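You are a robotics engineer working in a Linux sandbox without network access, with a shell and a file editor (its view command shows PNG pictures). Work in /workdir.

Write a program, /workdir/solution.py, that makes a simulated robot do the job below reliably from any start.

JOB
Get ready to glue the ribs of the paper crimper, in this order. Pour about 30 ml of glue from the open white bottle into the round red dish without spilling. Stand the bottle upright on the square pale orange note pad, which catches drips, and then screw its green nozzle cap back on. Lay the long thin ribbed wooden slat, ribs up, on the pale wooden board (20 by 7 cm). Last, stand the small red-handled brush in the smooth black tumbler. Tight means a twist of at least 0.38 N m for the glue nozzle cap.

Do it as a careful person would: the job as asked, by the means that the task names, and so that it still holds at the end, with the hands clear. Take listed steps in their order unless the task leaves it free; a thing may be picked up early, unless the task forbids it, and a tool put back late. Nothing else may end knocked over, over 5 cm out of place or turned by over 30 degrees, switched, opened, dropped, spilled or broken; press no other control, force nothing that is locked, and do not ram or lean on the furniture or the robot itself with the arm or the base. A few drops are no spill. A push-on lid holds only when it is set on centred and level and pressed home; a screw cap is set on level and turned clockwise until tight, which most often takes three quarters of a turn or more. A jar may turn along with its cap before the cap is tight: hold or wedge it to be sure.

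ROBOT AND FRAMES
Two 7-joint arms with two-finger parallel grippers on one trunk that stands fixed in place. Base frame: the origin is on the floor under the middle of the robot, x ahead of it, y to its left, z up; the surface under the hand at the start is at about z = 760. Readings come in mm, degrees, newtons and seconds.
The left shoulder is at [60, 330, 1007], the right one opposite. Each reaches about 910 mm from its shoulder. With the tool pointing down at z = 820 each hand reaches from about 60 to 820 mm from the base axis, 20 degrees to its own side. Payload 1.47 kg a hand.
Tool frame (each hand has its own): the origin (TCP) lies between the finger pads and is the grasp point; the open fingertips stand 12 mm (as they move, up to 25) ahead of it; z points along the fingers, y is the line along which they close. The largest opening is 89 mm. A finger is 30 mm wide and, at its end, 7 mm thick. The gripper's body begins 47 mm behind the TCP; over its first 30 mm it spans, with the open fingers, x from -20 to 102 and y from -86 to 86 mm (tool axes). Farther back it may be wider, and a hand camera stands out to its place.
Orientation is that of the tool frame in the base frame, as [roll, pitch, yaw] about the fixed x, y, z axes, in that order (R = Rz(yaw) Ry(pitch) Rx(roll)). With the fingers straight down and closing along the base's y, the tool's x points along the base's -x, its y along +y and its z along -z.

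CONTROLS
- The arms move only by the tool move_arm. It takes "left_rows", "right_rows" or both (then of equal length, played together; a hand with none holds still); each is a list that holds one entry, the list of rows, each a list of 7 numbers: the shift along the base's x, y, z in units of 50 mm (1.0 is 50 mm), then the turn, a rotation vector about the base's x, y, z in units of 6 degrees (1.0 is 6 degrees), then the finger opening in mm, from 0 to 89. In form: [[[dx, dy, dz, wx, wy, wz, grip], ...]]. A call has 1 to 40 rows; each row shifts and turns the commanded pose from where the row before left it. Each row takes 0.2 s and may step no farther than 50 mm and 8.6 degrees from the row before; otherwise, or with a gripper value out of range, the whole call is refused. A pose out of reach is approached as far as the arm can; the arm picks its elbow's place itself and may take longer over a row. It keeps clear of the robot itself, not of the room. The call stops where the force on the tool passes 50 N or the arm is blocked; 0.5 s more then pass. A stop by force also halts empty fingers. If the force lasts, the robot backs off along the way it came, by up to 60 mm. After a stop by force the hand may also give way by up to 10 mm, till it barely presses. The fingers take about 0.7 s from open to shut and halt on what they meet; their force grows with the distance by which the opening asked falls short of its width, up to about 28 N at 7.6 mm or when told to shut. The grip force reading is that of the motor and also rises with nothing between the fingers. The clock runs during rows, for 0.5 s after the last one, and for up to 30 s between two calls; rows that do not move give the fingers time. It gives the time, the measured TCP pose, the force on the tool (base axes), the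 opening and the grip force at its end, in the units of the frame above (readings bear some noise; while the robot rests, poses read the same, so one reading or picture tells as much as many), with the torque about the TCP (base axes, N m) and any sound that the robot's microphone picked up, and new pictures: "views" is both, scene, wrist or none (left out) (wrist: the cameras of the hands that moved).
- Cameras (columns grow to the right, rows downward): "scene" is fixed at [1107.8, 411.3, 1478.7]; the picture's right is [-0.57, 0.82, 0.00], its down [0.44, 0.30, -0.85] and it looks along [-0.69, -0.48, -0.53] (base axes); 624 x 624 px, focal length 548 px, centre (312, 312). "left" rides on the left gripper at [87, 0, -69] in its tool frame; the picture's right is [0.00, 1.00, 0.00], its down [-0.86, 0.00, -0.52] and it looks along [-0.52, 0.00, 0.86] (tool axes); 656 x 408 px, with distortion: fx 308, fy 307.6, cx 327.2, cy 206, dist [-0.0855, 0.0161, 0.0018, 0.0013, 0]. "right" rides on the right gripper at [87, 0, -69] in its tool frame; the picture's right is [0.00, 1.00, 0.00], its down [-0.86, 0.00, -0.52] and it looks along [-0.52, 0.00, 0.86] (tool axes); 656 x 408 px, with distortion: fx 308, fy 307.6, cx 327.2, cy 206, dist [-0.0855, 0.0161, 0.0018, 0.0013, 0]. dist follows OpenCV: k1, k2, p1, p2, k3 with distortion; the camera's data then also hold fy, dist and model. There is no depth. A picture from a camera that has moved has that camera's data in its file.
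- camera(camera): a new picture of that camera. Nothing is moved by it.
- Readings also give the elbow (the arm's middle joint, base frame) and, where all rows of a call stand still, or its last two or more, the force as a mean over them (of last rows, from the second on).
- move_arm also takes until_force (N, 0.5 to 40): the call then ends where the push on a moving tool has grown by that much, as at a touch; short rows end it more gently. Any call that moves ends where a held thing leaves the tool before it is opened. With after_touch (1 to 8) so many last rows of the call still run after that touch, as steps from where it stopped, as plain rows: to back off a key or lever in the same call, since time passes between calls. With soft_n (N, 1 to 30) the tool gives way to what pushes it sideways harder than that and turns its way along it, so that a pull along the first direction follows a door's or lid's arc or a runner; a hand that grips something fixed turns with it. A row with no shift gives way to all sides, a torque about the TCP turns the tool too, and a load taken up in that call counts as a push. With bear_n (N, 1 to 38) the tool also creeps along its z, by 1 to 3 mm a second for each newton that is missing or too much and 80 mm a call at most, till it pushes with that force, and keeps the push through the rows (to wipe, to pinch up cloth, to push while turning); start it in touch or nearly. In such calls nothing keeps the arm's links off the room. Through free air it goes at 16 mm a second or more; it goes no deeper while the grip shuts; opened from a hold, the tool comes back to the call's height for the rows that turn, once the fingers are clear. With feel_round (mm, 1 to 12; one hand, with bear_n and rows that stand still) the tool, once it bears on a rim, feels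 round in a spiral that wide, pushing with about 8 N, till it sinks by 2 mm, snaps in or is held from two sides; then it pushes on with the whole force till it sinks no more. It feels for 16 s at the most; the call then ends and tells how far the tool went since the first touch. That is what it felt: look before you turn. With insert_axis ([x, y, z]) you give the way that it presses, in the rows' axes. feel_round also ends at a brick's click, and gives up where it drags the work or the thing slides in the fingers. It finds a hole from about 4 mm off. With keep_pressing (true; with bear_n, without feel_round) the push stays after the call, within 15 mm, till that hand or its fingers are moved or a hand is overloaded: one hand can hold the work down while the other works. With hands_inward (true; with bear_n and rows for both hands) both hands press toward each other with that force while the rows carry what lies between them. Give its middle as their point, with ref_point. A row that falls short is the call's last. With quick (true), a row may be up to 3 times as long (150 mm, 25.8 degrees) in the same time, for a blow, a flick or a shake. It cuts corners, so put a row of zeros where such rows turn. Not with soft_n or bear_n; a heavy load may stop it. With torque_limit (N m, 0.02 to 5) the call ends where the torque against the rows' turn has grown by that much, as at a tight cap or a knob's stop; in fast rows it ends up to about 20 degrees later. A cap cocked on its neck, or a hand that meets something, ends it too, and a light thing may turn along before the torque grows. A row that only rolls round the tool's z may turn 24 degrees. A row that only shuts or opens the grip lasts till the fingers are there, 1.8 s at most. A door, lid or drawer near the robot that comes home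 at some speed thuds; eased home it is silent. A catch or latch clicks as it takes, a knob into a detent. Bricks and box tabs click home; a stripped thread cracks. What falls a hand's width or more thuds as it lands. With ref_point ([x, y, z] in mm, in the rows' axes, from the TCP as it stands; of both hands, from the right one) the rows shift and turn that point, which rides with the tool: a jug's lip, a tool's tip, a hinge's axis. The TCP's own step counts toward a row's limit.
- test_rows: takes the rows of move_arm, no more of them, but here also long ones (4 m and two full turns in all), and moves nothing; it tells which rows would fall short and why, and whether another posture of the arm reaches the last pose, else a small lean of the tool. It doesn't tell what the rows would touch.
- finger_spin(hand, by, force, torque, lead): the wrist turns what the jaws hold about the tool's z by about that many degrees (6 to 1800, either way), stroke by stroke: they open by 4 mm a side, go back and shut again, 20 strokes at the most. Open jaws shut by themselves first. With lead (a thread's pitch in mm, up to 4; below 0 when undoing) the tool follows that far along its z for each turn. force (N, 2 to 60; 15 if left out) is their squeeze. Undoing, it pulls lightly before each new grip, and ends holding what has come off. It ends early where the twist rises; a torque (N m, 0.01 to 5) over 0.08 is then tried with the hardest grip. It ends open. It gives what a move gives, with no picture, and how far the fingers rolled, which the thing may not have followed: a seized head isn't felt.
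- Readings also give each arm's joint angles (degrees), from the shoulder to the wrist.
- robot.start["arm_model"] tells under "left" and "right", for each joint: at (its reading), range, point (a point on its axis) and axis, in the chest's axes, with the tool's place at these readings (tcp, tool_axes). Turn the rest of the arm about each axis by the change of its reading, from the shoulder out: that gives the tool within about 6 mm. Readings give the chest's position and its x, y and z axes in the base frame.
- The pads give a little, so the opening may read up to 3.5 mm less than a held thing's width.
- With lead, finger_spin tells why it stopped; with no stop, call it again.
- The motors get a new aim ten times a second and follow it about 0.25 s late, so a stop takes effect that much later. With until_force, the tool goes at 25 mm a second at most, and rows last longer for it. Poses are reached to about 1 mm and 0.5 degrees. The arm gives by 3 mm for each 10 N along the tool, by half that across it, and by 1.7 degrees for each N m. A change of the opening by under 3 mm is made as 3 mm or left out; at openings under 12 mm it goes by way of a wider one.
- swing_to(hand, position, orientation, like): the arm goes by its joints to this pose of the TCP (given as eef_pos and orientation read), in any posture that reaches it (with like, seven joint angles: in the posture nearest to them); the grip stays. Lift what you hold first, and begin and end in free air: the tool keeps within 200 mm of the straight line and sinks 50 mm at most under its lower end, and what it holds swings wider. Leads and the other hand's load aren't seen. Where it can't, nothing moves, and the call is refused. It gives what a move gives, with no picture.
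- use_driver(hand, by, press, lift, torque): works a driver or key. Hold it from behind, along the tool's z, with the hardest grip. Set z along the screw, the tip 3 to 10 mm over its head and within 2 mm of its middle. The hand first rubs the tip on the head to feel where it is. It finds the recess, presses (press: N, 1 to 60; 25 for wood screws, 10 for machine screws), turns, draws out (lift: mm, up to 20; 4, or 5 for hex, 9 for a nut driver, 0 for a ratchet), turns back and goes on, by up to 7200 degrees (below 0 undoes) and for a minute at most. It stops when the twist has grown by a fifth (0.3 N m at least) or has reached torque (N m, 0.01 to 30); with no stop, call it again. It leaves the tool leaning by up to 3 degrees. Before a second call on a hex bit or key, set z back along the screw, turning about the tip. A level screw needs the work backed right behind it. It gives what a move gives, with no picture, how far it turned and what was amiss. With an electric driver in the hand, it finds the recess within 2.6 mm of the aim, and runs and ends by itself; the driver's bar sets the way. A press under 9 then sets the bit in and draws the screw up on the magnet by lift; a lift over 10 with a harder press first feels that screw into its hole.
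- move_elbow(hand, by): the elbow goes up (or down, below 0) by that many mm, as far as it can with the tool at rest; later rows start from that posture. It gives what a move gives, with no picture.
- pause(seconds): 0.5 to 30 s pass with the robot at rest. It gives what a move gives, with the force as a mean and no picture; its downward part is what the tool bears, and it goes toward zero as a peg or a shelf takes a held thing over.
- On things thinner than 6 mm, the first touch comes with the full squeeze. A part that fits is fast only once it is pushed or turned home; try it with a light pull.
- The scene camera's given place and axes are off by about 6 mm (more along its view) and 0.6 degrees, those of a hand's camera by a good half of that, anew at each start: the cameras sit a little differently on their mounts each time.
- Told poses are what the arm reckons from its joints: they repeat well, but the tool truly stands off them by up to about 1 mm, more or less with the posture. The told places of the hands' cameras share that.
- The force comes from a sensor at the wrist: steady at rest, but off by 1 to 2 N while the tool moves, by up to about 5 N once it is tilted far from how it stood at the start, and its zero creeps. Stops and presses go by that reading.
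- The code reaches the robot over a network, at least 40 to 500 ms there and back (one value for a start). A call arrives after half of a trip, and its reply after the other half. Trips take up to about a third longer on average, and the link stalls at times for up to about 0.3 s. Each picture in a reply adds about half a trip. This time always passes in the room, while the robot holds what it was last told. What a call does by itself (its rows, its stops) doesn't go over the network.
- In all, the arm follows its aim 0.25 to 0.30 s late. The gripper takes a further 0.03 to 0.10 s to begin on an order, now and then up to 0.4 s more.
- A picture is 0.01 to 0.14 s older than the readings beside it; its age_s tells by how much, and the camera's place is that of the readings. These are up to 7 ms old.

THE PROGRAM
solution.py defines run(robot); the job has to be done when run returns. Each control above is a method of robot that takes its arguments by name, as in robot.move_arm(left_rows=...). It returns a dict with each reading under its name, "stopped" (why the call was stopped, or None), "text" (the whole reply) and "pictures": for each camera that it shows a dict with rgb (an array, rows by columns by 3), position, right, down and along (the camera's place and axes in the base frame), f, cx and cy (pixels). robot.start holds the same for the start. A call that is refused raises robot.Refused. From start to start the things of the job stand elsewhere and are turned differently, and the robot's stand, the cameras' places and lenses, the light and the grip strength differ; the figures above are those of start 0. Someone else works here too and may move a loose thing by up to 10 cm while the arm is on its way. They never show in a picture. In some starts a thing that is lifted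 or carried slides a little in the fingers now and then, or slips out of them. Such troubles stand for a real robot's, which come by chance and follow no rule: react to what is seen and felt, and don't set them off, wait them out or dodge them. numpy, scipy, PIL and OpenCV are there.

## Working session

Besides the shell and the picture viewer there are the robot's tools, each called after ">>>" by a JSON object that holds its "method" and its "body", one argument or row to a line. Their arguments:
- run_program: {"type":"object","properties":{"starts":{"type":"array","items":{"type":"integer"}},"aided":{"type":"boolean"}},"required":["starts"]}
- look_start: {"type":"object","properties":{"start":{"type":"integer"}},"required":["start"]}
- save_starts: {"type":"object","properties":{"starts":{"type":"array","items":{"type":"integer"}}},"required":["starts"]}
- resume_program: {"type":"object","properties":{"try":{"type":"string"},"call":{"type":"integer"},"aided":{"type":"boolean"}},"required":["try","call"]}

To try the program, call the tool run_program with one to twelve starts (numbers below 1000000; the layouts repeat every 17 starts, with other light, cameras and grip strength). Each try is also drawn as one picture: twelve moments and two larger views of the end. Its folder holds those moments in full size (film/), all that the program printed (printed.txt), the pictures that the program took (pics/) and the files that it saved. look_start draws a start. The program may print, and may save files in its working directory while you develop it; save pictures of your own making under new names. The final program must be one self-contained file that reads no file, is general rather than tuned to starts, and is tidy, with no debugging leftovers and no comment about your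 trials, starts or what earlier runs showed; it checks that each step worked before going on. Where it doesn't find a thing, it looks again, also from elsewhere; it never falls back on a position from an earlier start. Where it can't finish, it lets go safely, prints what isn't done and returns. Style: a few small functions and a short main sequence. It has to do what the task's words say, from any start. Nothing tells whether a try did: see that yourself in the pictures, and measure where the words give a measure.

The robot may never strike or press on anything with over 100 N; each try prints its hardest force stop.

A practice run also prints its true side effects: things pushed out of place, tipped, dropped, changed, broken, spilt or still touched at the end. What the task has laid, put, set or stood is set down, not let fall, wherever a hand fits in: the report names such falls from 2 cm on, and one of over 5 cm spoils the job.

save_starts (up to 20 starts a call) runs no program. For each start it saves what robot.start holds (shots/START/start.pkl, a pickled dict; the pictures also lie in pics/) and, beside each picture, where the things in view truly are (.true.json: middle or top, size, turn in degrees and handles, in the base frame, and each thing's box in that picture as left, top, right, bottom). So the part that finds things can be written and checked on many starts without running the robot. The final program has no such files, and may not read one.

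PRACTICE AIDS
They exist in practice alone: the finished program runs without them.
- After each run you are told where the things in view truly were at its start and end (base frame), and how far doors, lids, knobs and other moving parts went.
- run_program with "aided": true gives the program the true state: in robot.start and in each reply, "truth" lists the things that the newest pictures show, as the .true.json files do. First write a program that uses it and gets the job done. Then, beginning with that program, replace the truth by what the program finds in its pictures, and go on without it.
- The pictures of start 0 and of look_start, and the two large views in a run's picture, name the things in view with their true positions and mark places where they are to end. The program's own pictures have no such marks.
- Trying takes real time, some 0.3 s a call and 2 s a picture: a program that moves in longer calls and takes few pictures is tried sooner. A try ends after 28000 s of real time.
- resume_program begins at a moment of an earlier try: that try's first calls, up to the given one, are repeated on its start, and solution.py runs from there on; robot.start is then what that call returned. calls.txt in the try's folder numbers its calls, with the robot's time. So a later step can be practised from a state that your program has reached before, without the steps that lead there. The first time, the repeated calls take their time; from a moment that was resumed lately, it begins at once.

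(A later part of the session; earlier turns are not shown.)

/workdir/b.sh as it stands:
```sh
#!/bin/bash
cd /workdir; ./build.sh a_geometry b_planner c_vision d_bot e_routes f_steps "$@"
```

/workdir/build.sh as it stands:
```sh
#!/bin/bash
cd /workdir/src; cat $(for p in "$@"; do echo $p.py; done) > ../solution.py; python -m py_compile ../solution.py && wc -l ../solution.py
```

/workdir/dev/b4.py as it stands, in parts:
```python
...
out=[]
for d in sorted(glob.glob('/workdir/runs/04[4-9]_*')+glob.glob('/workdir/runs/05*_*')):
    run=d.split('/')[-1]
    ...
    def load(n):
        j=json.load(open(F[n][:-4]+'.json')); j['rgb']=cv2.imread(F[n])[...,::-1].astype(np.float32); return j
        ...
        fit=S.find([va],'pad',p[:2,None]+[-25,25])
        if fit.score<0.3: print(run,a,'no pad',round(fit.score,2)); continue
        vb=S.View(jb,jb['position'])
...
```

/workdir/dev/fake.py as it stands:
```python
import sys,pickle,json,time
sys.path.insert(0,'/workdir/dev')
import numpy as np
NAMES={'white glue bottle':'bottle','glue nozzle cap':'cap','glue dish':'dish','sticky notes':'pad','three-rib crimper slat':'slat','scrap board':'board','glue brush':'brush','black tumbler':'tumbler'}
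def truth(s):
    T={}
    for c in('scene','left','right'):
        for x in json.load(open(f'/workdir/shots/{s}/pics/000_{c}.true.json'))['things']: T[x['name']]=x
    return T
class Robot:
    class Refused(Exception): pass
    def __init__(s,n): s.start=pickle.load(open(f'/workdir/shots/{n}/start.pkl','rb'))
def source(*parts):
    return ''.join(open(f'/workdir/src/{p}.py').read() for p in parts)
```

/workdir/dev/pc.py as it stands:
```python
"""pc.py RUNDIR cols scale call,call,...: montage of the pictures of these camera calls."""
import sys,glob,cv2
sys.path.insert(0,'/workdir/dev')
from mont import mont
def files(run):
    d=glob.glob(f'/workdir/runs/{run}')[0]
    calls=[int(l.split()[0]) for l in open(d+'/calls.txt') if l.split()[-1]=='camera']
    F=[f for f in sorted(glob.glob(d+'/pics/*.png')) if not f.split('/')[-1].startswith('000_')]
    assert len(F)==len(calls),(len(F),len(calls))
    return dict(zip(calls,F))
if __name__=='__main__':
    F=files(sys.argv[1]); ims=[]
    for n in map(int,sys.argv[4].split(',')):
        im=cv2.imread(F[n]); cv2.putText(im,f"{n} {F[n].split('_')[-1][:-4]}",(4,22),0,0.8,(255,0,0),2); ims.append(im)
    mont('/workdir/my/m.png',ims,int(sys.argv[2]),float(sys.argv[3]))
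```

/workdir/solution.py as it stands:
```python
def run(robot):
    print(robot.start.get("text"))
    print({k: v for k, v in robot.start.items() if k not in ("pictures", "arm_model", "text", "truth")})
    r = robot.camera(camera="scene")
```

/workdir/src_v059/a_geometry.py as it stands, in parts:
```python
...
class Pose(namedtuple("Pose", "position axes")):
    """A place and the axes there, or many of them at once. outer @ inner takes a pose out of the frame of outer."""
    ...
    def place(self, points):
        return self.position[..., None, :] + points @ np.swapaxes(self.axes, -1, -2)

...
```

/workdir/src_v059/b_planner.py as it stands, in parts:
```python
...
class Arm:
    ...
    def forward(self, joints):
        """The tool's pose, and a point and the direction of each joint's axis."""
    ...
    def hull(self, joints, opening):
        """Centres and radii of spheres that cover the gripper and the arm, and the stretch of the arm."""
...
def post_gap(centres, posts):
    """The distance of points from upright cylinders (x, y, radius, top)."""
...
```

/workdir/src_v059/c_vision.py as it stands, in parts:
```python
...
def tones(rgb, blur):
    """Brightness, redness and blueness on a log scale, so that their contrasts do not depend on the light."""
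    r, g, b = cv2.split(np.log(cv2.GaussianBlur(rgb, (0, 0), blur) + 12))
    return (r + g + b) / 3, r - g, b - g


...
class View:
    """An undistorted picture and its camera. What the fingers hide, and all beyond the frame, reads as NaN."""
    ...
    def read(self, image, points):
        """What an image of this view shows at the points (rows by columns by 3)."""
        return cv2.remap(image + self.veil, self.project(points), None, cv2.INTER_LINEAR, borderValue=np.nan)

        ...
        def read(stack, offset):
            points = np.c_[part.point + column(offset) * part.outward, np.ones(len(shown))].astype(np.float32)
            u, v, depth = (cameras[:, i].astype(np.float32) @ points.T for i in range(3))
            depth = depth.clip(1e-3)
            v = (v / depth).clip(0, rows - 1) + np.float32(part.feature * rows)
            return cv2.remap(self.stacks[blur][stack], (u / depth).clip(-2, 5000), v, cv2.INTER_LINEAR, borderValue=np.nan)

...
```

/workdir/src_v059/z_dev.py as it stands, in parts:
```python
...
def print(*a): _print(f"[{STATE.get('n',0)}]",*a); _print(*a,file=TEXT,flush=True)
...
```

>>> {"method": "resume_program", "body": {
  "try": "060_start646",
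  "call": 113,
  "aided": true
}}

```text
start 646: the program ran to its end; ended at 166 s after 1 calls; force stops 0; side effects: glue bottle is still touched; picture: runs/063_start646/film.png
truly, at the start (base frame, mm): white glue bottle middle [504.0, 28.0, 823.0], turned -41.0 degrees; glue dish middle [281.0, 25.0, 783.0], turned 44.0 degrees; sticky notes middle [420.0, 133.0, 765.0], turned 2.0 degrees; three-rib crimper slat middle [708.0, -301.0, 762.0], turned 87.0 degrees; scrap board middle [561.0, -150.0, 766.0], turned 101.0 degrees; glue brush middle [276.0, -163.0, 765.0], turned -72.0 degrees; black tumbler middle [413.0, 241.0, 823.0], turned 23.0 degrees; stapler arm middle [535.0, 272.0, 801.0], turned to -0.0 degrees (shut 0.0, open 9.0); glue nozzle cap middle [410.0, -50.0, 783.0], turned 90.0 degrees; stapler middle [535.0, 270.0, 776.0], turned 98.0 degrees; glue stick cap middle [430.0, 480.0, 842.0], turned 90.0 degrees
truly, at the end (base frame, mm): white glue bottle middle [417.0, 135.0, 889.0], turned -51.0 degrees; glue dish middle [281.0, 25.0, 783.0], turned 44.0 degrees; sticky notes middle [420.0, 133.0, 765.0], turned 2.0 degrees; three-rib crimper slat middle [708.0, -301.0, 762.0], turned 87.0 degrees; scrap board middle [561.0, -150.0, 766.0], turned 101.0 degrees; glue brush middle [276.0, -163.0, 765.0], turned -72.0 degrees; black tumbler middle [462.0, 225.0, 823.0], turned 23.0 degrees; stapler arm middle [535.0, 272.0, 801.0], turned to -0.0 degrees (shut 0.0, open 9.0); stapler middle [535.0, 270.0, 776.0], turned 98.0 degrees; binder clip handle middle [611.0, 361.0, 779.0], turned to -0.0 degrees (shut 0.0, open 42.0); binder clip middle [614.0, 362.0, 767.0], turned 110.0 degrees; binder clip handle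 middle [655.0, 332.0, 779.0], turned to -0.0 degrees (shut 0.0, open 42.0); eraser middle [640.0, 220.0, 766.0], turned 120.0 degrees; glue stick cap middle [430.0, 480.0, 842.0], turned 90.0 degrees; glue stick middle [430.0, 480.0, 804.0], turned 90.0 degrees; bone folder middle [340.0, 530.0, 763.0], turned 90.0 degrees
truly, parts that move: stapler arm turns from 0 (shut) to 9 (open) degrees: -0 at the start, -0 to -0 on the way, -0 at the end; binder clip handle turns from 0 (shut) to 42 (open) degrees: -0 at the start, -0 to -0 on the way, -0 at the end; binder clip handle turns from 0 (shut) to 42 (open) degrees: -0 at the start, -0 to -0 on the way, -0 at the end
time: 165.1
left_eef_pos: [504.7, 285.4, 918.2]
left_orientation: [179.9, -70.9, -119.9]
left_contact_force: [-0.4, -0.1, 0.4]
left_torque: [0.03, -0.01, 0.03]
left_width: 88.7
left_grip_force: 0.0
left_joint angles: [110.1, -93.0, -88.4, 92.9, -22.0, 97.3, -90.6]
left_elbow: [210.0, 586.9, 993.1]
right_eef_pos: [416.7, 135.3, 882.2]
right_orientation: [-179.6, -65.2, 119.7]
right_contact_force: [0.1, -0.4, 0.0]
right_torque: [-0.06, -0.05, -0.02]
right_width: 39.3
right_grip_force: 27.0
right_joint angles: [153.6, -73.2, -104.0, 111.2, -5.4, 36.8, -88.2]
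right_elbow: [337.1, -410.9, 1080.0]
chest position: [-0.2, 0.1, 1006.9]
chest axes: [[1.0, 0.0, 0.0], [0.0, 1.0, 0.0], [0.0, 0.0, 1.0]]
{'stopped': None, 'time': 165.1, 'left_eef_pos': [504.7, 285.4, 918.2], 'left_orientation': [179.9, -70.9, -119.9], 'left_contact_force': [-0.4, -0.1, 0.4], 'left_torque': [0.03, -0.01, 0.03], 'left_width': 88.7, 'left_grip_force': 0.0, 'left_joint angles': [110.1, -93.0, -88.4, 92.9, -22.0, 97.3, -90.6], 'left_elbow': [210.0, 586.9, 993.1], 'right_eef_pos': [416.7, 135.3, 882.2], 'right_orientation': [-179.6, -65.2, 119.7], 'right_contact_force': [0.1, -0.4, 0.0], 'right_torque': [-0.06, -0.05, -0.02], 'right_width': 39.3, 'right_grip_force': 27.0, 'right_joint angles': [153.6, -73.2, -104.0, 111.2, -5.4, 36.8, -88.2], 'right_elbow': [337.1, -410.9, 1080.0], 'chest position': [-0.2, 0.1, 1006.9], 'chest axes': [[1.0, 0.0, 0.0], [0.0, 1.0, 0.0], [0.0, 0.0, 1.0]]}
```

```bash
cd /workdir && ./b.sh && export OMP_NUM_THREADS=1 OPENBLAS_NUM_THREADS=1 && cat > dev/b9.py <<'EOF'
import sys
sys.path.insert(0,'/workdir/dev'); sys.path.insert(0,'/workdir')
from fake import *
import solution as S
b=S.Bot(Robot(0)); A=b.arms['left']
a=np.array([53.4,-61.2,-43.7,119.3,-39.7,108.4,14.1]); e=np.array([110.1,-93.0,-88.4,92.9,-22.0,97.3,-90.6])
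J=a+np.linspace(0,1,21)[:,None]*(e-a); c,r,_=A.hull(J,89); T=A.forward(J)[0]
g=(S.post_gap(c,[(413,241,37,885)])-r)
for i in range(21): print(i/20,T.position[i].round(),round(g[i].min()),g[i].argmin(),'tcp-tumbler',round(float(np.linalg.norm(T.position[i]-[413,241,823]))))
EOF
python dev/b9.py; ls runs/063_start646/film runs/060_start646/film
```

```text
1431 ../solution.py
0.0 [ 330.  499. 1100.] 266 0 tcp-tumbler 388
0.05 [ 339.  495. 1097.] 262 0 tcp-tumbler 380
0.1 [ 349.  490. 1093.] 258 0 tcp-tumbler 373
0.15 [ 359.  485. 1089.] 254 0 tcp-tumbler 365
0.2 [ 369.  479. 1085.] 250 0 tcp-tumbler 357
0.25 [ 380.  473. 1080.] 244 0 tcp-tumbler 348
0.3 [ 390.  466. 1074.] 238 0 tcp-tumbler 338
0.35 [ 401.  459. 1068.] 231 0 tcp-tumbler 328
0.4 [ 411.  451. 1061.] 224 0 tcp-tumbler 317
0.45 [ 422.  442. 1053.] 215 0 tcp-tumbler 305
0.5 [ 432.  432. 1044.] 204 0 tcp-tumbler 293
0.55 [ 442.  422. 1035.] 192 1 tcp-tumbler 280
0.6 [ 452.  410. 1025.] 177 1 tcp-tumbler 266
0.65 [ 461.  398. 1014.] 163 1 tcp-tumbler 252
0.7 [ 470.  384. 1003.] 150 1 tcp-tumbler 237
0.75 [478. 370. 991.] 134 0 tcp-tumbler 221
0.8 [486. 355. 978.] 117 0 tcp-tumbler 205
0.85 [492. 339. 964.] 98 0 tcp-tumbler 189
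0.9 [498. 322. 949.] 78 0 tcp-tumbler 172
0.95 [502. 304. 934.] 57 0 tcp-tumbler 155
1.0 [505. 285. 918.] 36 0 tcp-tumbler 139
runs/060_start646/film:
00_0s.png
01_28s.png
02_80s.png
03_103s.png
04_128s.png
05_170s.png
06_216s.png
07_271s.png
08_363s.png
09_475s.png
10_623s.png
11_761s.png

runs/063_start646/film:
00_158s.png
01_158s.png
02_158s.png
03_165s.png
04_165s.png
05_165s.png
06_165s.png
07_165s.png
08_165s.png
09_166s.png
10_166s.png
11_166s.png
```

```bash
cd /workdir && export OMP_NUM_THREADS=1 OPENBLAS_NUM_THREADS=1 && sed -i "s#glob.glob('/workdir/runs/05\*_\*')#glob.glob('/workdir/runs/0[56]*_*')#; s/if fit.score<0.3/if fit.score<0.15/" dev/b4.py && python dev/b4.py | tail -14 && cat > dev/b10.py <<'EOF'
import sys,pickle,numpy as np
sys.path.insert(0,'/workdir')
import solution as S
from solution import *
D=pickle.load(open('/workdir/dev/b4.pkl','rb'))
for run,b,j,p in D:
    j['rgb']=j['rgb'].astype(np.float32); v=View(j,j['position']); p=Pose(*p); T=tones(v.rgb,0.7)
    pts,n=box(38,38,10); toward=(p.place(pts)-p.position)@(v.position-p.position)*1.0; near=toward>0
    rd=lambda P:[np.nanmedian(v.read(t,p.place(P)[near][None])) for t in T]
    print(run,b,'top',np.round(rd(pts-4*n),2),'side',np.round(rd(pts-5*UP),2),'table',np.round(rd(pts+6*n-10*UP),2))
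EOF
python dev/b10.py
```

```text
057_start620 108 112 0.63 0.41
057_start621 110 114 0.66 0.5
057_start622 124 128 0.51 0.16
057_start622 153 157 0.63 0.26
057_start623 118 122 0.66 0.46
059_start639 114 118 0.51 0.23
059_start640 126 130 0.65 0.52
059_start641 112 116 0.67 0.36
059_start644 122 126 0.61 0.32
060_start642 108 112 0.65 0.5
060_start643 158 162 0.66 0.45
060_start645 110 114 0.6 0.5
060_start646 137 141 0.4 0.1
060_start646 192 196 0.62 0.36
048_start414 108 top [ 5.05  0.26 -0.39] side [ 4.57  0.33 -0.51] table [ 4.8   0.13 -0.7 ]
048_start415 124 top [ 4.66  0.3  -0.4 ] side [ 4.43  0.34 -0.57] table [ 4.52  0.19 -0.65]
048_start416 116 top [ 4.83  0.29 -0.4 ] side [ 4.47  0.29 -0.51] table [ 4.61  0.16 -0.78]
048_start417 110 top [ 5.02  0.26 -0.4 ] side [ 4.68  0.26 -0.55] table [ 4.87  0.14 -0.79]
050_start516 118 top [ 4.95  0.27 -0.38] side [ 4.61  0.26 -0.65] table [ 4.92  0.12 -0.69]
050_start521 122 top [ 5.08  0.29 -0.43] side [ 4.7   0.33 -0.6 ] table [ 4.97  0.15 -0.79]
050_start523 180 top [ 4.92  0.29 -0.41] side [ 4.69  0.28 -0.5 ] table [ 4.84  0.19 -0.83]
051_start522 110 top [ 4.68  0.31 -0.43] side [ 4.32  0.35 -0.54] table [ 4.65  0.18 -0.76]
054_start524 112 top [ 4.82  0.28 -0.41] side [ 4.37  0.3  -0.57] table [ 4.72  0.16 -0.86]
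054_start526 124 top [ 4.93  0.29 -0.42] side [ 4.28  0.35 -0.7 ] table [ 4.81  0.17 -0.76]
054_start539 120 top [ 4.91  0.31 -0.43] side [ 4.55  0.29 -0.52] table [ 4.71  0.18 -0.81]
054_start539 147 top [ 4.99  0.3  -0.41] side [ 4.55  0.37 -0.62] table [ 4.88  0.18 -0.71]
054_start540 120 top [ 5.11  0.29 -0.44] side [ 4.92  0.3  -0.49] table [ 4.91  0.19 -0.85]
055_start612 114 top [ 4.84  0.3  -0.41] side [ 4.51  0.32 -0.53] table [ 4.72  0.16 -0.61]
055_start613 118 top [ 5.05  0.26 -0.38] side [ 4.73  0.25 -0.51] table [ 4.83  0.15 -0.8 ]
055_start614 116 top [ 4.65  0.3  -0.42] side [ 4.38  0.31 -0.54] table [ 4.61  0.16 -0.7 ]
055_start615 124 top [ 5.06  0.28 -0.38] side [ 4.75  0.26 -0.51] table [ 4.92  0.16 -0.76]
056_start616 130 top [ 4.98  0.28 -0.4 ] side [ 4.59  0.28 -0.59] table [ 4.86  0.17 -0.74]
056_start617 126 top [ 4.97  0.28 -0.39] side [ 4.51  0.3  -0.52] table [ 4.82  0.16 -0.82]
056_start618 122 top [ 4.93  0.26 -0.38] side [ 4.41  0.31 -0.56] table [ 4.72  0.12 -0.7 ]
056_start619 124 top [ 4.83  0.3  -0.42] side [ 4.5   0.26 -0.55] table [ 4.68  0.18 -0.84]
057_start620 112 top [ 5.04  0.29 -0.41] side [ 4.59  0.25 -0.65] table [ 4.87  0.17 -0.81]
057_start621 114 top [ 4.88  0.27 -0.39] side [ 4.54  0.3  -0.51] table [ 4.78  0.14 -0.73]
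057_start622 128 top [ 5.03  0.29 -0.4 ] side [ 4.52  0.31 -0.57] table [ 4.79  0.17 -0.81]
057_start622 157 top [ 4.92  0.28 -0.39] side [ 4.65  0.29 -0.51] table [ 4.86  0.16 -0.84]
057_start623 122 top [ 5.03  0.29 -0.44] side [ 4.66  0.34 -0.58] table [ 4.9   0.15 -0.78]
059_start639 118 top [ 4.96  0.3  -0.42] side [ 4.35  0.37 -0.52] table [ 4.7   0.19 -0.81]
059_start640 130 top [ 5.11  0.29 -0.43] side [ 4.8   0.35 -0.52] table [ 4.97  0.15 -0.78]
059_start641 116 top [ 4.85  0.32 -0.44] side [ 4.54  0.4  -0.55] table [ 4.75  0.2  -0.78]
059_start644 126 top [ 4.92  0.29 -0.43] side [ 4.42  0.36 -0.62] table [ 4.72  0.18 -0.83]
060_start642 112 top [ 4.91  0.28 -0.42] side [ 4.65  0.27 -0.51] table [ 4.77  0.18 -0.83]
060_start643 162 top [ 4.98  0.27 -0.39] side [ 4.41  0.35 -0.58] table [ 4.75  0.16 -0.84]
060_start645 114 top [ 5.1   0.27 -0.39] side [ 4.53  0.34 -0.58] table [ 4.94  0.16 -0.77]
060_start646 141 top [ 4.4   0.29 -0.43] side [ 4.19  0.31 -0.63] table [ 4.49  0.18 -0.71]
060_start646 196 top [ 4.65  0.31 -0.42] side [ 4.42  0.28 -0.67] table [ 4.54  0.19 -0.78]
```

```bash
cd /workdir && cmp solution.py solution_v059.py && echo same && wc -l solution.py && ls runs | tail -8
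```

```text
same
1431 solution.py
059_start644
060_start642
060_start643
060_start645
060_start646
061_start646
062_start646
063_start646
```

```bash
cd /workdir && sed -n 1,420p solution.py
```

```text
"""Gets ready to glue the crimper's ribs: pours glue, caps the bottle, lays out the slat, stands up the brush.

Lengths are in mm and angles in degrees. A thing's frame has its origin under its middle, x along it and z up.
"""
from collections import namedtuple
from contextlib import suppress
from copy import copy

import cv2
import numpy as np
from scipy import ndimage
from scipy.spatial.transform import Rotation

TABLE = 760.0
HOVER = TABLE + 250
HANDS = ("left", "right")
OPEN = 89.0
AHEAD, LEFT, UP = np.eye(3)
RANDOM = np.random.default_rng(0)


class Trouble(Exception):
    """A step did not go as planned and has to be begun again."""


def require(condition, complaint):
    if not condition:
        raise Trouble(complaint)


# ---------------------------------------------------------------- geometry

def column(value):
    return np.asarray(value, float)[..., None]


def length(vector):
    return np.linalg.norm(vector, axis=-1)


def level(heading):
    """The horizontal unit vector with this heading."""
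    angle = np.radians(heading)
    return np.stack([np.cos(angle), np.sin(angle), 0 * angle], -1)


def bearing(vector):
    return np.degrees(np.arctan2(vector[..., 1], vector[..., 0]))


def wrap(angle, period=360):
    return (angle + period / 2) % period - period / 2


def upright(yaw):
    return np.stack([level(yaw), level(yaw + 90), 0 * level(yaw) + UP], -1)


def attitude(heading, pitch):
    """Tool axes that point along heading, pitched down, and close horizontally; the camera is above or ahead."""
    ahead, angle = level(heading), column(np.radians(pitch))
    z = np.cos(angle) * ahead - np.sin(angle) * UP
    x = np.sin(angle) * ahead + np.cos(angle) * UP
    return np.stack([x, np.cross(z, x), z], -1)


def turned(axes, vector):
    return np.einsum("...ij,...j->...i", axes, vector)


def turn_between(first, second):
    return Rotation.from_matrix(second @ np.swapaxes(first, -1, -2)).as_rotvec(degrees=True)


def turn_matrix(vector):
    return Rotation.from_rotvec(vector, degrees=True).as_matrix()


class Pose(namedtuple("Pose", "position axes")):
    """A place and the axes there, or many of them at once. outer @ inner takes a pose out of the frame of outer."""

    def __matmul__(self, inner):
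        return Pose(self.position + turned(self.axes, inner.position), self.axes @ inner.axes)

    def inverse(self):
        axes = np.swapaxes(self.axes, -1, -2)
        return Pose(-turned(axes, self.position), axes)

    def place(self, points):
        return self.position[..., None, :] + points @ np.swapaxes(self.axes, -1, -2)

    def raised(self, height):
        return Pose(self.position + column(height) * UP, self.axes)

    def at(self, z):
        return self.raised(z - self.position[..., 2])

    def back(self, distance):
        return Pose(self.position - distance * self.axes[..., 2], self.axes)

    def facing(self, yaw):
        return Pose(self.position, upright(yaw))

    @property
    def yaw(self):
        return bearing(self.axes[..., 1]) - 90

    @property
    def heading(self):
        """Of a tool: the heading of its attitude."""
        return self.yaw + 180


# ---------------------------------------------------------------- arm model and planning

FINGER_BALLS = [(0, 4, 8, 14), (0, 6, -16, 15)]
LINK_BALLS = [(0, 22, -45, 15), (0, 26, -70, 16)]
BODY_BALLS = [(0, 27, -68, 24), (0, -27, -68, 24), (0, 18, -105, 35), (0, -18, -105, 35), (0, 0, -145, 48),
              (-38, 0, -90, 20), (-38, 0, -108, 20), (93, 0, -79, 21), (72, 0, -112, 16), (55, 0, -140, 16),
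              (0, 0, -190, 43), (0, 0, -228, 42), (0, 0, -265, 42)]
FINGERS = 2 * len(FINGER_BALLS)
CAP_BALLS = np.array([(0, 0, 15, 16)])
SLAT_BALLS = np.linspace((-135, 0, 2, 11), (135, 0, 2, 11), 10)
LOAD_BALLS = {"bottle": np.array([(0, 0, 26, 29), (0, 0, 66, 29), (0, 0, 111, 16)]), "slat": SLAT_BALLS, "upturned slat": SLAT_BALLS,
              "cap": CAP_BALLS, "fallen cap": CAP_BALLS, "brush": np.linspace((-78, 0, 5, 10), (72, 0, 5, 10), 6)}
POSTS = {"bottle": [(29, 90), (15, 158)], "cap": [(15, 46)], "fallen cap": [(20, 33)], "dish": [(45, 46)], "tumbler": [(37, 125)]}
TRUNK = [(-50, 0, 50, 2000), (60, 330, 70, 1050), (60, -330, 70, 1050)]
STRETCH = 647

Route = namedtuple("Route", "take carry leave grasp dislike", defaults=([], [], None, 0))
Route.__doc__ = "Tool poses before, with and after a load, the tool's pose in the load's frame, and an extra cost."
Plan = namedtuple("Plan", "cost hand choice first last planner")


def other_hand(hand):
    return HANDS[hand == "left"]


def tool_balls(opening):
    """Spheres (x, y, z, radius) that cover the gripper, in the tool frame; the fingers come first."""
    jaws = [(x, side * (y + opening / 2), z, r) for x, y, z, r in FINGER_BALLS + LINK_BALLS for side in (1, -1)]
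    return np.array(jaws + BODY_BALLS)


class Arm:
    """The kinematics of one arm, for many sets of joint angles at once."""

    def __init__(self, start, hand):
        model, chest = start["arm_model"][hand], np.array(start["chest position"])
        self.sign = 1 if hand == "left" else -1
        self.zero, self.limits = np.array(model["at"]), np.array(model["range"])
        self.points, self.axes = np.array(model["point"]) + chest, np.array(model["axis"])
        self.tcp, self.tool = np.array(model["tcp"]) + chest, np.array(model["tool_axes"]).T

    def forward(self, joints):
        """The tool's pose, and a point and the direction of each joint's axis."""
        turn, shift, points, axes = np.tile(np.eye(3), (len(joints), 1, 1)), 0, [], []
        for angle, point, axis in zip((joints - self.zero).T, self.points, self.axes):
            points.append(turn @ point + shift)
            axes.append(turn @ axis)
            turn = turn @ turn_matrix(column(angle) * axis / length(axis))
            shift = points[-1] - turn @ point
        return Pose(turn @ self.tcp + shift, turn @ self.tool), np.stack(points, 1), np.stack(axes, 1)

    def follow(self, joints, goal, steps):
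        """Moves the joints to a pose with the least motion, as the robot does; gives them and the miss."""
        for _ in range(steps):
            tool, points, hinges = self.forward(joints)
            miss = np.hstack([goal.position - tool.position, 150 * np.cross(tool.axes, goal.axes, axis=1).sum(2)])
            rates = np.concatenate([np.cross(hinges, tool.position[:, None] - points), 300 * hinges], 2)
            pull = np.linalg.solve(rates.transpose(0, 2, 1) @ rates + 20 * np.eye(6), miss[..., None])
            step = np.degrees(rates @ pull)[..., 0]
            joints = joints + step / np.maximum(1, abs(step).max(1, keepdims=True) / 40)
        return joints, length(miss) + 1000 * (np.einsum("nij,nij->n", tool.axes, goal.axes) < 2)

    def hull(self, joints, opening):
        """Centres and radii of spheres that cover the gripper and the arm, and the stretch of the arm."""
        tool, points, hinges = self.forward(joints)
        shoulder, elbow, wrist = points[:, 1], points[:, 3], points[:, 5]
        upper, knee, fore, side = (self.sign * hinges[:, i] for i in (2, 3, 4, 5))
        links = [(wrist, 48), (wrist + 65 * side, 46), (wrist + 65 * side + 60 * fore, 42),
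                 (wrist + 40 * side + 120 * fore, 45), (wrist + 180 * fore, 46), (wrist + 240 * fore, 48),
                 (wrist + 300 * fore, 52), (elbow, 55), (elbow + 65 * knee, 50), (shoulder - 200 * upper, 58),
                 (shoulder - 120 * upper, 62)]
        balls = tool_balls(opening)
        centres = np.concatenate([tool.place(balls[:, :3]), np.stack([centre for centre, _ in links], 1)], 1)
        return centres, np.r_[balls[:, 3], [radius for _, radius in links]], length(wrist - shoulder)


def post_gap(centres, posts):
    """The distance of points from upright cylinders (x, y, radius, top)."""
    gap = np.full(centres.shape[:-1], 999.0)
    for x, y, radius, top in posts:
        out, over = np.hypot(centres[..., 0] - x, centres[..., 1] - y) - radius, centres[..., 2] - top
        gap = np.minimum(gap, np.hypot(out.clip(0), over.clip(0)) + np.maximum(out, over).clip(None, 0))
    return gap


def ball_gap(centres, radii, others, other_radii):
    squares = (centres ** 2).sum(-1)[..., None] + (others ** 2).sum(-1)[..., None, :]
    apart = np.sqrt((squares - 2 * centres @ np.swapaxes(others, -1, -2)).clip(0))
    return (apart - radii[:, None] - other_radii).min((-1, -2))


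def lack(margin, wanted):
    """A cost that is 0 with the wanted margin and 1 with none."""
    return (1 - margin / wanted).clip(0) ** 2


class Planner:
    """Searches for the posture and the free choices with which an arm can follow a route and keep clear."""

    def __init__(self, bot, hand, opening=OPEN, handled=None, into=None, room=40, beside=None):
        self.hand, self.arm, self.now, self.opening, self.clutter = hand, bot.arms[hand], bot.joints(hand), opening, bot.clutter
        self.other, self.room, self.load = bot.hull(other_hand(hand), beside), room, LOAD_BALLS.get(handled)
        self.posts = bot.posts(name for name in POSTS if name not in (handled, into))
        self.touched = bot.posts([into])

    def strain(self, joints, load=None):
        """How badly postures lack room: 0 is ample, from 10 on something touches."""
        centres, radii, stretch = self.arm.hull(joints, self.opening)
        body, body_radii, tool = centres[:, FINGERS:], radii[FINGERS:], slice(0, len(radii) - 11)
        solid = (post_gap(centres, self.posts) - radii).min(1)
        solid = np.minimum(solid, (post_gap(centres[:, :-4], TRUNK) - radii[:-4]).min(1) - 10)
        solid = np.minimum(solid, (body[..., 2] - body_radii).min(1) - TABLE)
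        solid = np.minimum(solid, ball_gap(centres[:, tool], radii[tool], centres[:, -6:], radii[-6:]))
        loose = (self.clutter(centres) - radii).min(1)
        if load is not None:
            solid = np.minimum(solid, (post_gap(load, self.posts) - self.load[:, 3]).min(1))
            loose = np.minimum(loose, (self.clutter(load) - self.load[:, 3]).min(1))
        near = (post_gap(body, self.touched) - body_radii).min(1) + 8
        spare = np.minimum(joints - self.arm.limits[:, 0], self.arm.limits[:, 1] - joints).min(1)
        hard = (lack(solid, 30) + lack(near, 15) + lack(ball_gap(centres, radii, *self.other), self.room)
                + lack(spare - 3, 15) + lack(STRETCH - stretch, 25))
        return 10 * hard + np.minimum(4 * lack(loose, 25), 8 - loose.clip(None, 0) / 50)

    def swing(self, joints, goal):
        """The cost of swinging to a pose in the postures nearest to these, and the joints there."""
        joints, miss = self.arm.follow(joints, goal, 22)
        joints = wrap(joints - self.arm.limits.mean(1)) + self.arm.limits.mean(1)
        cost = np.where(miss < 1, self.strain(joints), 99)
        for share in np.linspace(0.15, 0.85, 6):
            alive = cost < 10
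            between = self.now + share * (joints[alive] - self.now)
            cost[alive] = np.maximum(cost[alive], self.strain(between).clip(0, 20) / 4)
        return cost, joints

    def play(self, route, joints, swing):
        """The cost of each variant of a route, and the joints at its beginning and end."""
        def spread(pose):
            return Pose(np.broadcast_to(pose.position, (len(joints), 3)), np.broadcast_to(pose.axes, (len(joints), 3, 3)))

        poses = [spread(pose) for pose in route.take + route.carry + route.leave]
        cost, first = self.swing(joints, poses[0]) if swing else (np.zeros(len(joints)), joints)
        joints, here = first.copy(), self.arm.forward(first)[0]
        for leg, goal in enumerate(poses):
            shift, turn = goal.position - here.position, turn_between(here.axes, goal.axes)
            steps = 0 if swing and not leg else int(max(length(shift).max() / 70, length(turn).max() / 15)) + 1
            for share in np.linspace(0, 1, steps + 1)[1:]:
                i = np.flatnonzero(cost < 10)
                if not len(i):
                    break
                tool = Pose(here.position + share * shift, turn_matrix(share * turn) @ here.axes)
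                after, miss = self.arm.follow(joints[i], Pose(tool.position[i], tool.axes[i]), 3)
                loaded = 0 <= leg - len(route.take) < len(route.carry)
                load = (tool @ route.grasp.inverse()).place(self.load[:, :3])[i] if loaded else None
                haste = abs(after - joints[i]).max(1) / (8 + (length(shift[i]) / 5 + length(turn[i])) / steps)
                cost[i] = np.maximum(cost[i], self.strain(after, load) + (miss / 2) ** 2 + 3 * (haste - 1).clip(0) ** 2)
                joints[i] = after
            here = goal
        return np.where(cost < 10, cost + abs(first - self.now).sum(1) / 1000 + route.dislike, np.inf), first, joints

    def search(self, route, options, swing, count):
        """Tries choices at random, then varies the best of them; gives those that work, the best first."""
        choice = {name: RANDOM.choice(values, count) for name, values in options.items()}
        seeds = RANDOM.uniform(*self.arm.limits.T, (count, 7)) * [0.7, 0.5, 0.7, 1, 1, 1, 1]
        seeds[:count // 8 if swing else count] = self.now
        found = []
        for _ in range(3 if swing else 1):
            cost, first, last = self.play(route(**choice), seeds, swing)
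            found += [Plan(cost[i], self.hand, {name: values[i] for name, values in choice.items()}, first[i], last[i], self)
                      for i in np.argsort(cost)[:12] if cost[i] < np.inf]
            found.sort(key=lambda plan: plan.cost)
            if found and found[0].cost < 0.6:
                break
            if found:
                count, parents = 300, [found[i] for i in RANDOM.integers(min(len(found), 12), size=300)]
                seeds = np.array([parent.first for parent in parents]) + RANDOM.normal(0, 12, (count, 7))
            choice = {name: RANDOM.choice(values, count) for name, values in options.items()}
            for name in choice if found else ():
                choice[name] = np.where(RANDOM.random(count) < 0.3, choice[name], [parent.choice[name] for parent in parents])
        return found


# ---------------------------------------------------------------- seeing

FEATURES = ("green", "red", "black", "white", "orange", "pale", "brown")
TABLE_RED, TABLE_BLUE = 0.14, -0.8
MARGIN = 30
AREA = ((210, 850), (-500, 500))


def ramp(value, start, end):
    return ((value - start) / (end - start)).clip(0, 1)


def tones(rgb, blur):
    """Brightness, redness and blueness on a log scale, so that their contrasts do not depend on the light."""
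    r, g, b = cv2.split(np.log(cv2.GaussianBlur(rgb, (0, 0), blur) + 12))
    return (r + g + b) / 3, r - g, b - g


def colour_cast(rgb):
    """By what factors the red, green and blue of a picture are off, judged by the table that fills most of it."""
    light, red, blue = tones(rgb, 1.2)
    wood = (blue < -0.35) & (light > 4.3) & (rgb.max(2) < 250)
    cast = np.array([np.median(red[wood]) - TABLE_RED, 0, np.percentile(blue[wood], 25) - TABLE_BLUE])
    return np.exp(cast - cast.mean())


def features(rgb, blur):
    """For each of the FEATURES a picture in which 1 is a clear contrast, and one of where the colour fits."""
    light, red, blue = tones(rgb, blur)
    glare = 5 * (blue + 0.36).clip(0)
    peach = (5.58 - light + (red + blue) / 3).clip(0.14, 0.26)  # orange loses its redness where a picture is overexposed
    return [(2.5 * ramp(red, 0.1, -0.4) * ramp(blue, 0.1, -0.1) * ramp(light, 2.9, 3.2), 1),
            (2.5 * ramp(red, 0.15, 0.7), 1),
            (3 * ramp(light, 5.0, 3.2) * ramp(abs(red), 0.5, 0.25), 1),
            (3 * blue + 2 * light - 8 * red, ramp(blue, -0.75, -0.55) * ramp(abs(red), 0.32, 0.22) * ramp(light, 4.2, 4.6)),
            (7 * (light + blue), ramp(abs(red - peach), 0.16, 0.1) * ramp(abs(blue + 0.42), 0.25, 0.15) * ramp(light, 4.2, 4.6)),
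            (7 * (light + blue - glare), ramp(abs(red - 0.11), 0.14, 0.1) * ramp(abs(blue + 0.45), 0.25, 0.15) * ramp(light, 4.2, 4.6)),
            (12 * red - 3 * light, ramp(abs(red - 0.22), 0.17, 0.1) * ramp(abs(blue + 0.58), 0.3, 0.18) * ramp(light, 4.2, 4.5))]


def fingertip(opening):
    return 25.5 - 13.5 * (opening / OPEN) ** 2.5


class View:
    """An undistorted picture and its camera. What the fingers hide, and all beyond the frame, reads as NaN."""

    def __init__(self, picture, position, tool=None, opening=OPEN):
        height, width = picture["rgb"].shape[:2]
        lens = np.array([[picture["f"], 0, picture["cx"]], [0, picture.get("fy", picture["f"]), picture["cy"]], [0, 0, 1]])
        wider = lens + [[0, 0, MARGIN], [0, 0, MARGIN], [0, 0, 0]]
        maps = cv2.initUndistortRectifyMap(lens, np.array(picture.get("dist", [0.0] * 5)), None, wider,
                                           (width + 2 * MARGIN, height + 2 * MARGIN), cv2.CV_32FC1)
        self.rgb = cv2.remap(picture["rgb"].astype(np.float32), *maps, cv2.INTER_LINEAR, borderMode=cv2.BORDER_REPLICATE)
        self.position, self.focal = np.array(position), picture["f"]
        self.matrix = wider @ np.array([picture[axis] for axis in ("right", "down", "along")])
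        beyond = (maps[0] < 0) | (maps[0] > width - 1) | (maps[1] < 0) | (maps[1] > height - 1)
        beyond[[0, -1]] = True
        self.veil, self.stacks = np.where(beyond, np.nan, 0).astype(np.float32), {}
        for side in (1, -1) if tool else ():
            tip = fingertip(opening) + 1
            corners = np.array([(x, side * (opening / 2 + y), tip + z) for x in (-16, 16)
                                for y, z in ((0, 0), (9, 0), (0, -70), (17, -33), (60, -80))])
            self.hide(tool.place(corners))

    def hide(self, points):
        """Hides all within the outline round these points; gives the view."""
        outline = cv2.convexHull(self.project(points).astype(np.int32))
        self.veil, self.stacks = cv2.fillConvexPoly(self.veil.copy(), outline, np.nan), {}
        return self

    def project(self, points):
        rays = (points - self.position) @ self.matrix.T
        return (rays[..., :2] / rays[..., 2:].clip(1e-3)).clip(-5000, 5000).astype(np.float32)

    def read(self, image, points):
        """What an image of this view shows at the points (rows by columns by 3)."""
        return cv2.remap(image + self.veil, self.project(points), None, cv2.INTER_LINEAR, borderValue=np.nan)

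    def contrasts(self, model, positions, axes, spread):
        """For each pose and edge of a model, from -1 to 1, how clearly the edge shows; NaN where it is hidden."""
        blur = 0.7 if spread < 2.5 else 1.8
        if blur not in self.stacks:
            layers = [(image + self.veil, np.uint8(255 * fits + 0 * image)) for image, fits in features(self.rgb, blur)]
            self.stacks[blur] = [np.vstack(images) for images in zip(*layers)]
        eyes = turned(np.swapaxes(axes, -1, -2), self.position - positions)
        front, back = (eyes @ normal.T > (model.point * normal).sum(1) for normal in (model.front, model.back))
        shown = np.flatnonzero((front != back).any(0))
        if not len(shown):
            return np.zeros((len(positions), 0))
        part, rows = Model(*(field[shown] for field in model)), len(self.veil)
        cameras = np.concatenate([self.matrix @ axes, ((positions - self.position) @ self.matrix.T)[..., None]], 2)

        def read(stack, offset):
            points = np.c_[part.point + column(offset) * part.outward, np.ones(len(shown))].astype(np.float32)
            u, v, depth = (cameras[:, i].astype(np.float32) @ points.T for i in range(3))
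            depth = depth.clip(1e-3)
            v = (v / depth).clip(0, rows - 1) + np.float32(part.feature * rows)
            return cv2.remap(self.stacks[blur][stack], (u / depth).clip(-2, 5000), v, cv2.INTER_LINEAR, borderValue=np.nan)

        inward, outward = np.minimum(part.room, spread + 1.2 * length(eyes).mean() / self.focal).T
        contrast = np.tanh(read(0, -inward) - read(0, outward))
        return np.where((front != back)[:, shown], np.minimum(contrast, np.float32(1.2 / 255) * read(1, -inward) - 0.2), np.nan)


# ---------------------------------------------------------------- models

Model = namedtuple("Model", "point outward front back room feature")
Model.__doc__ = """Points on edges. One shows where just one of its two faces (front, back: their normals) is
turned to the camera. Its feature is then higher inside than outside, within the room that it has on either side."""


def edges(feature, point, outward, front=UP, back=0 * UP, room=(9, 9)):
    point = np.reshape(point, (-1, 3)).astype(float)
    vectors = [np.broadcast_to(vector, point.shape) for vector in (outward, front, back)]
    return Model(point, *vectors, np.tile(room, (len(point), 1)), np.full(len(point), FEATURES.index(feature)))


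def join(*models):
    return Model(*(np.concatenate(parts) for parts in zip(*models)))


def carried(model, pose):
    return Model(pose.place(model.point), *(turned(pose.axes, vectors) for vectors in model[1:4]), *model[4:])
```

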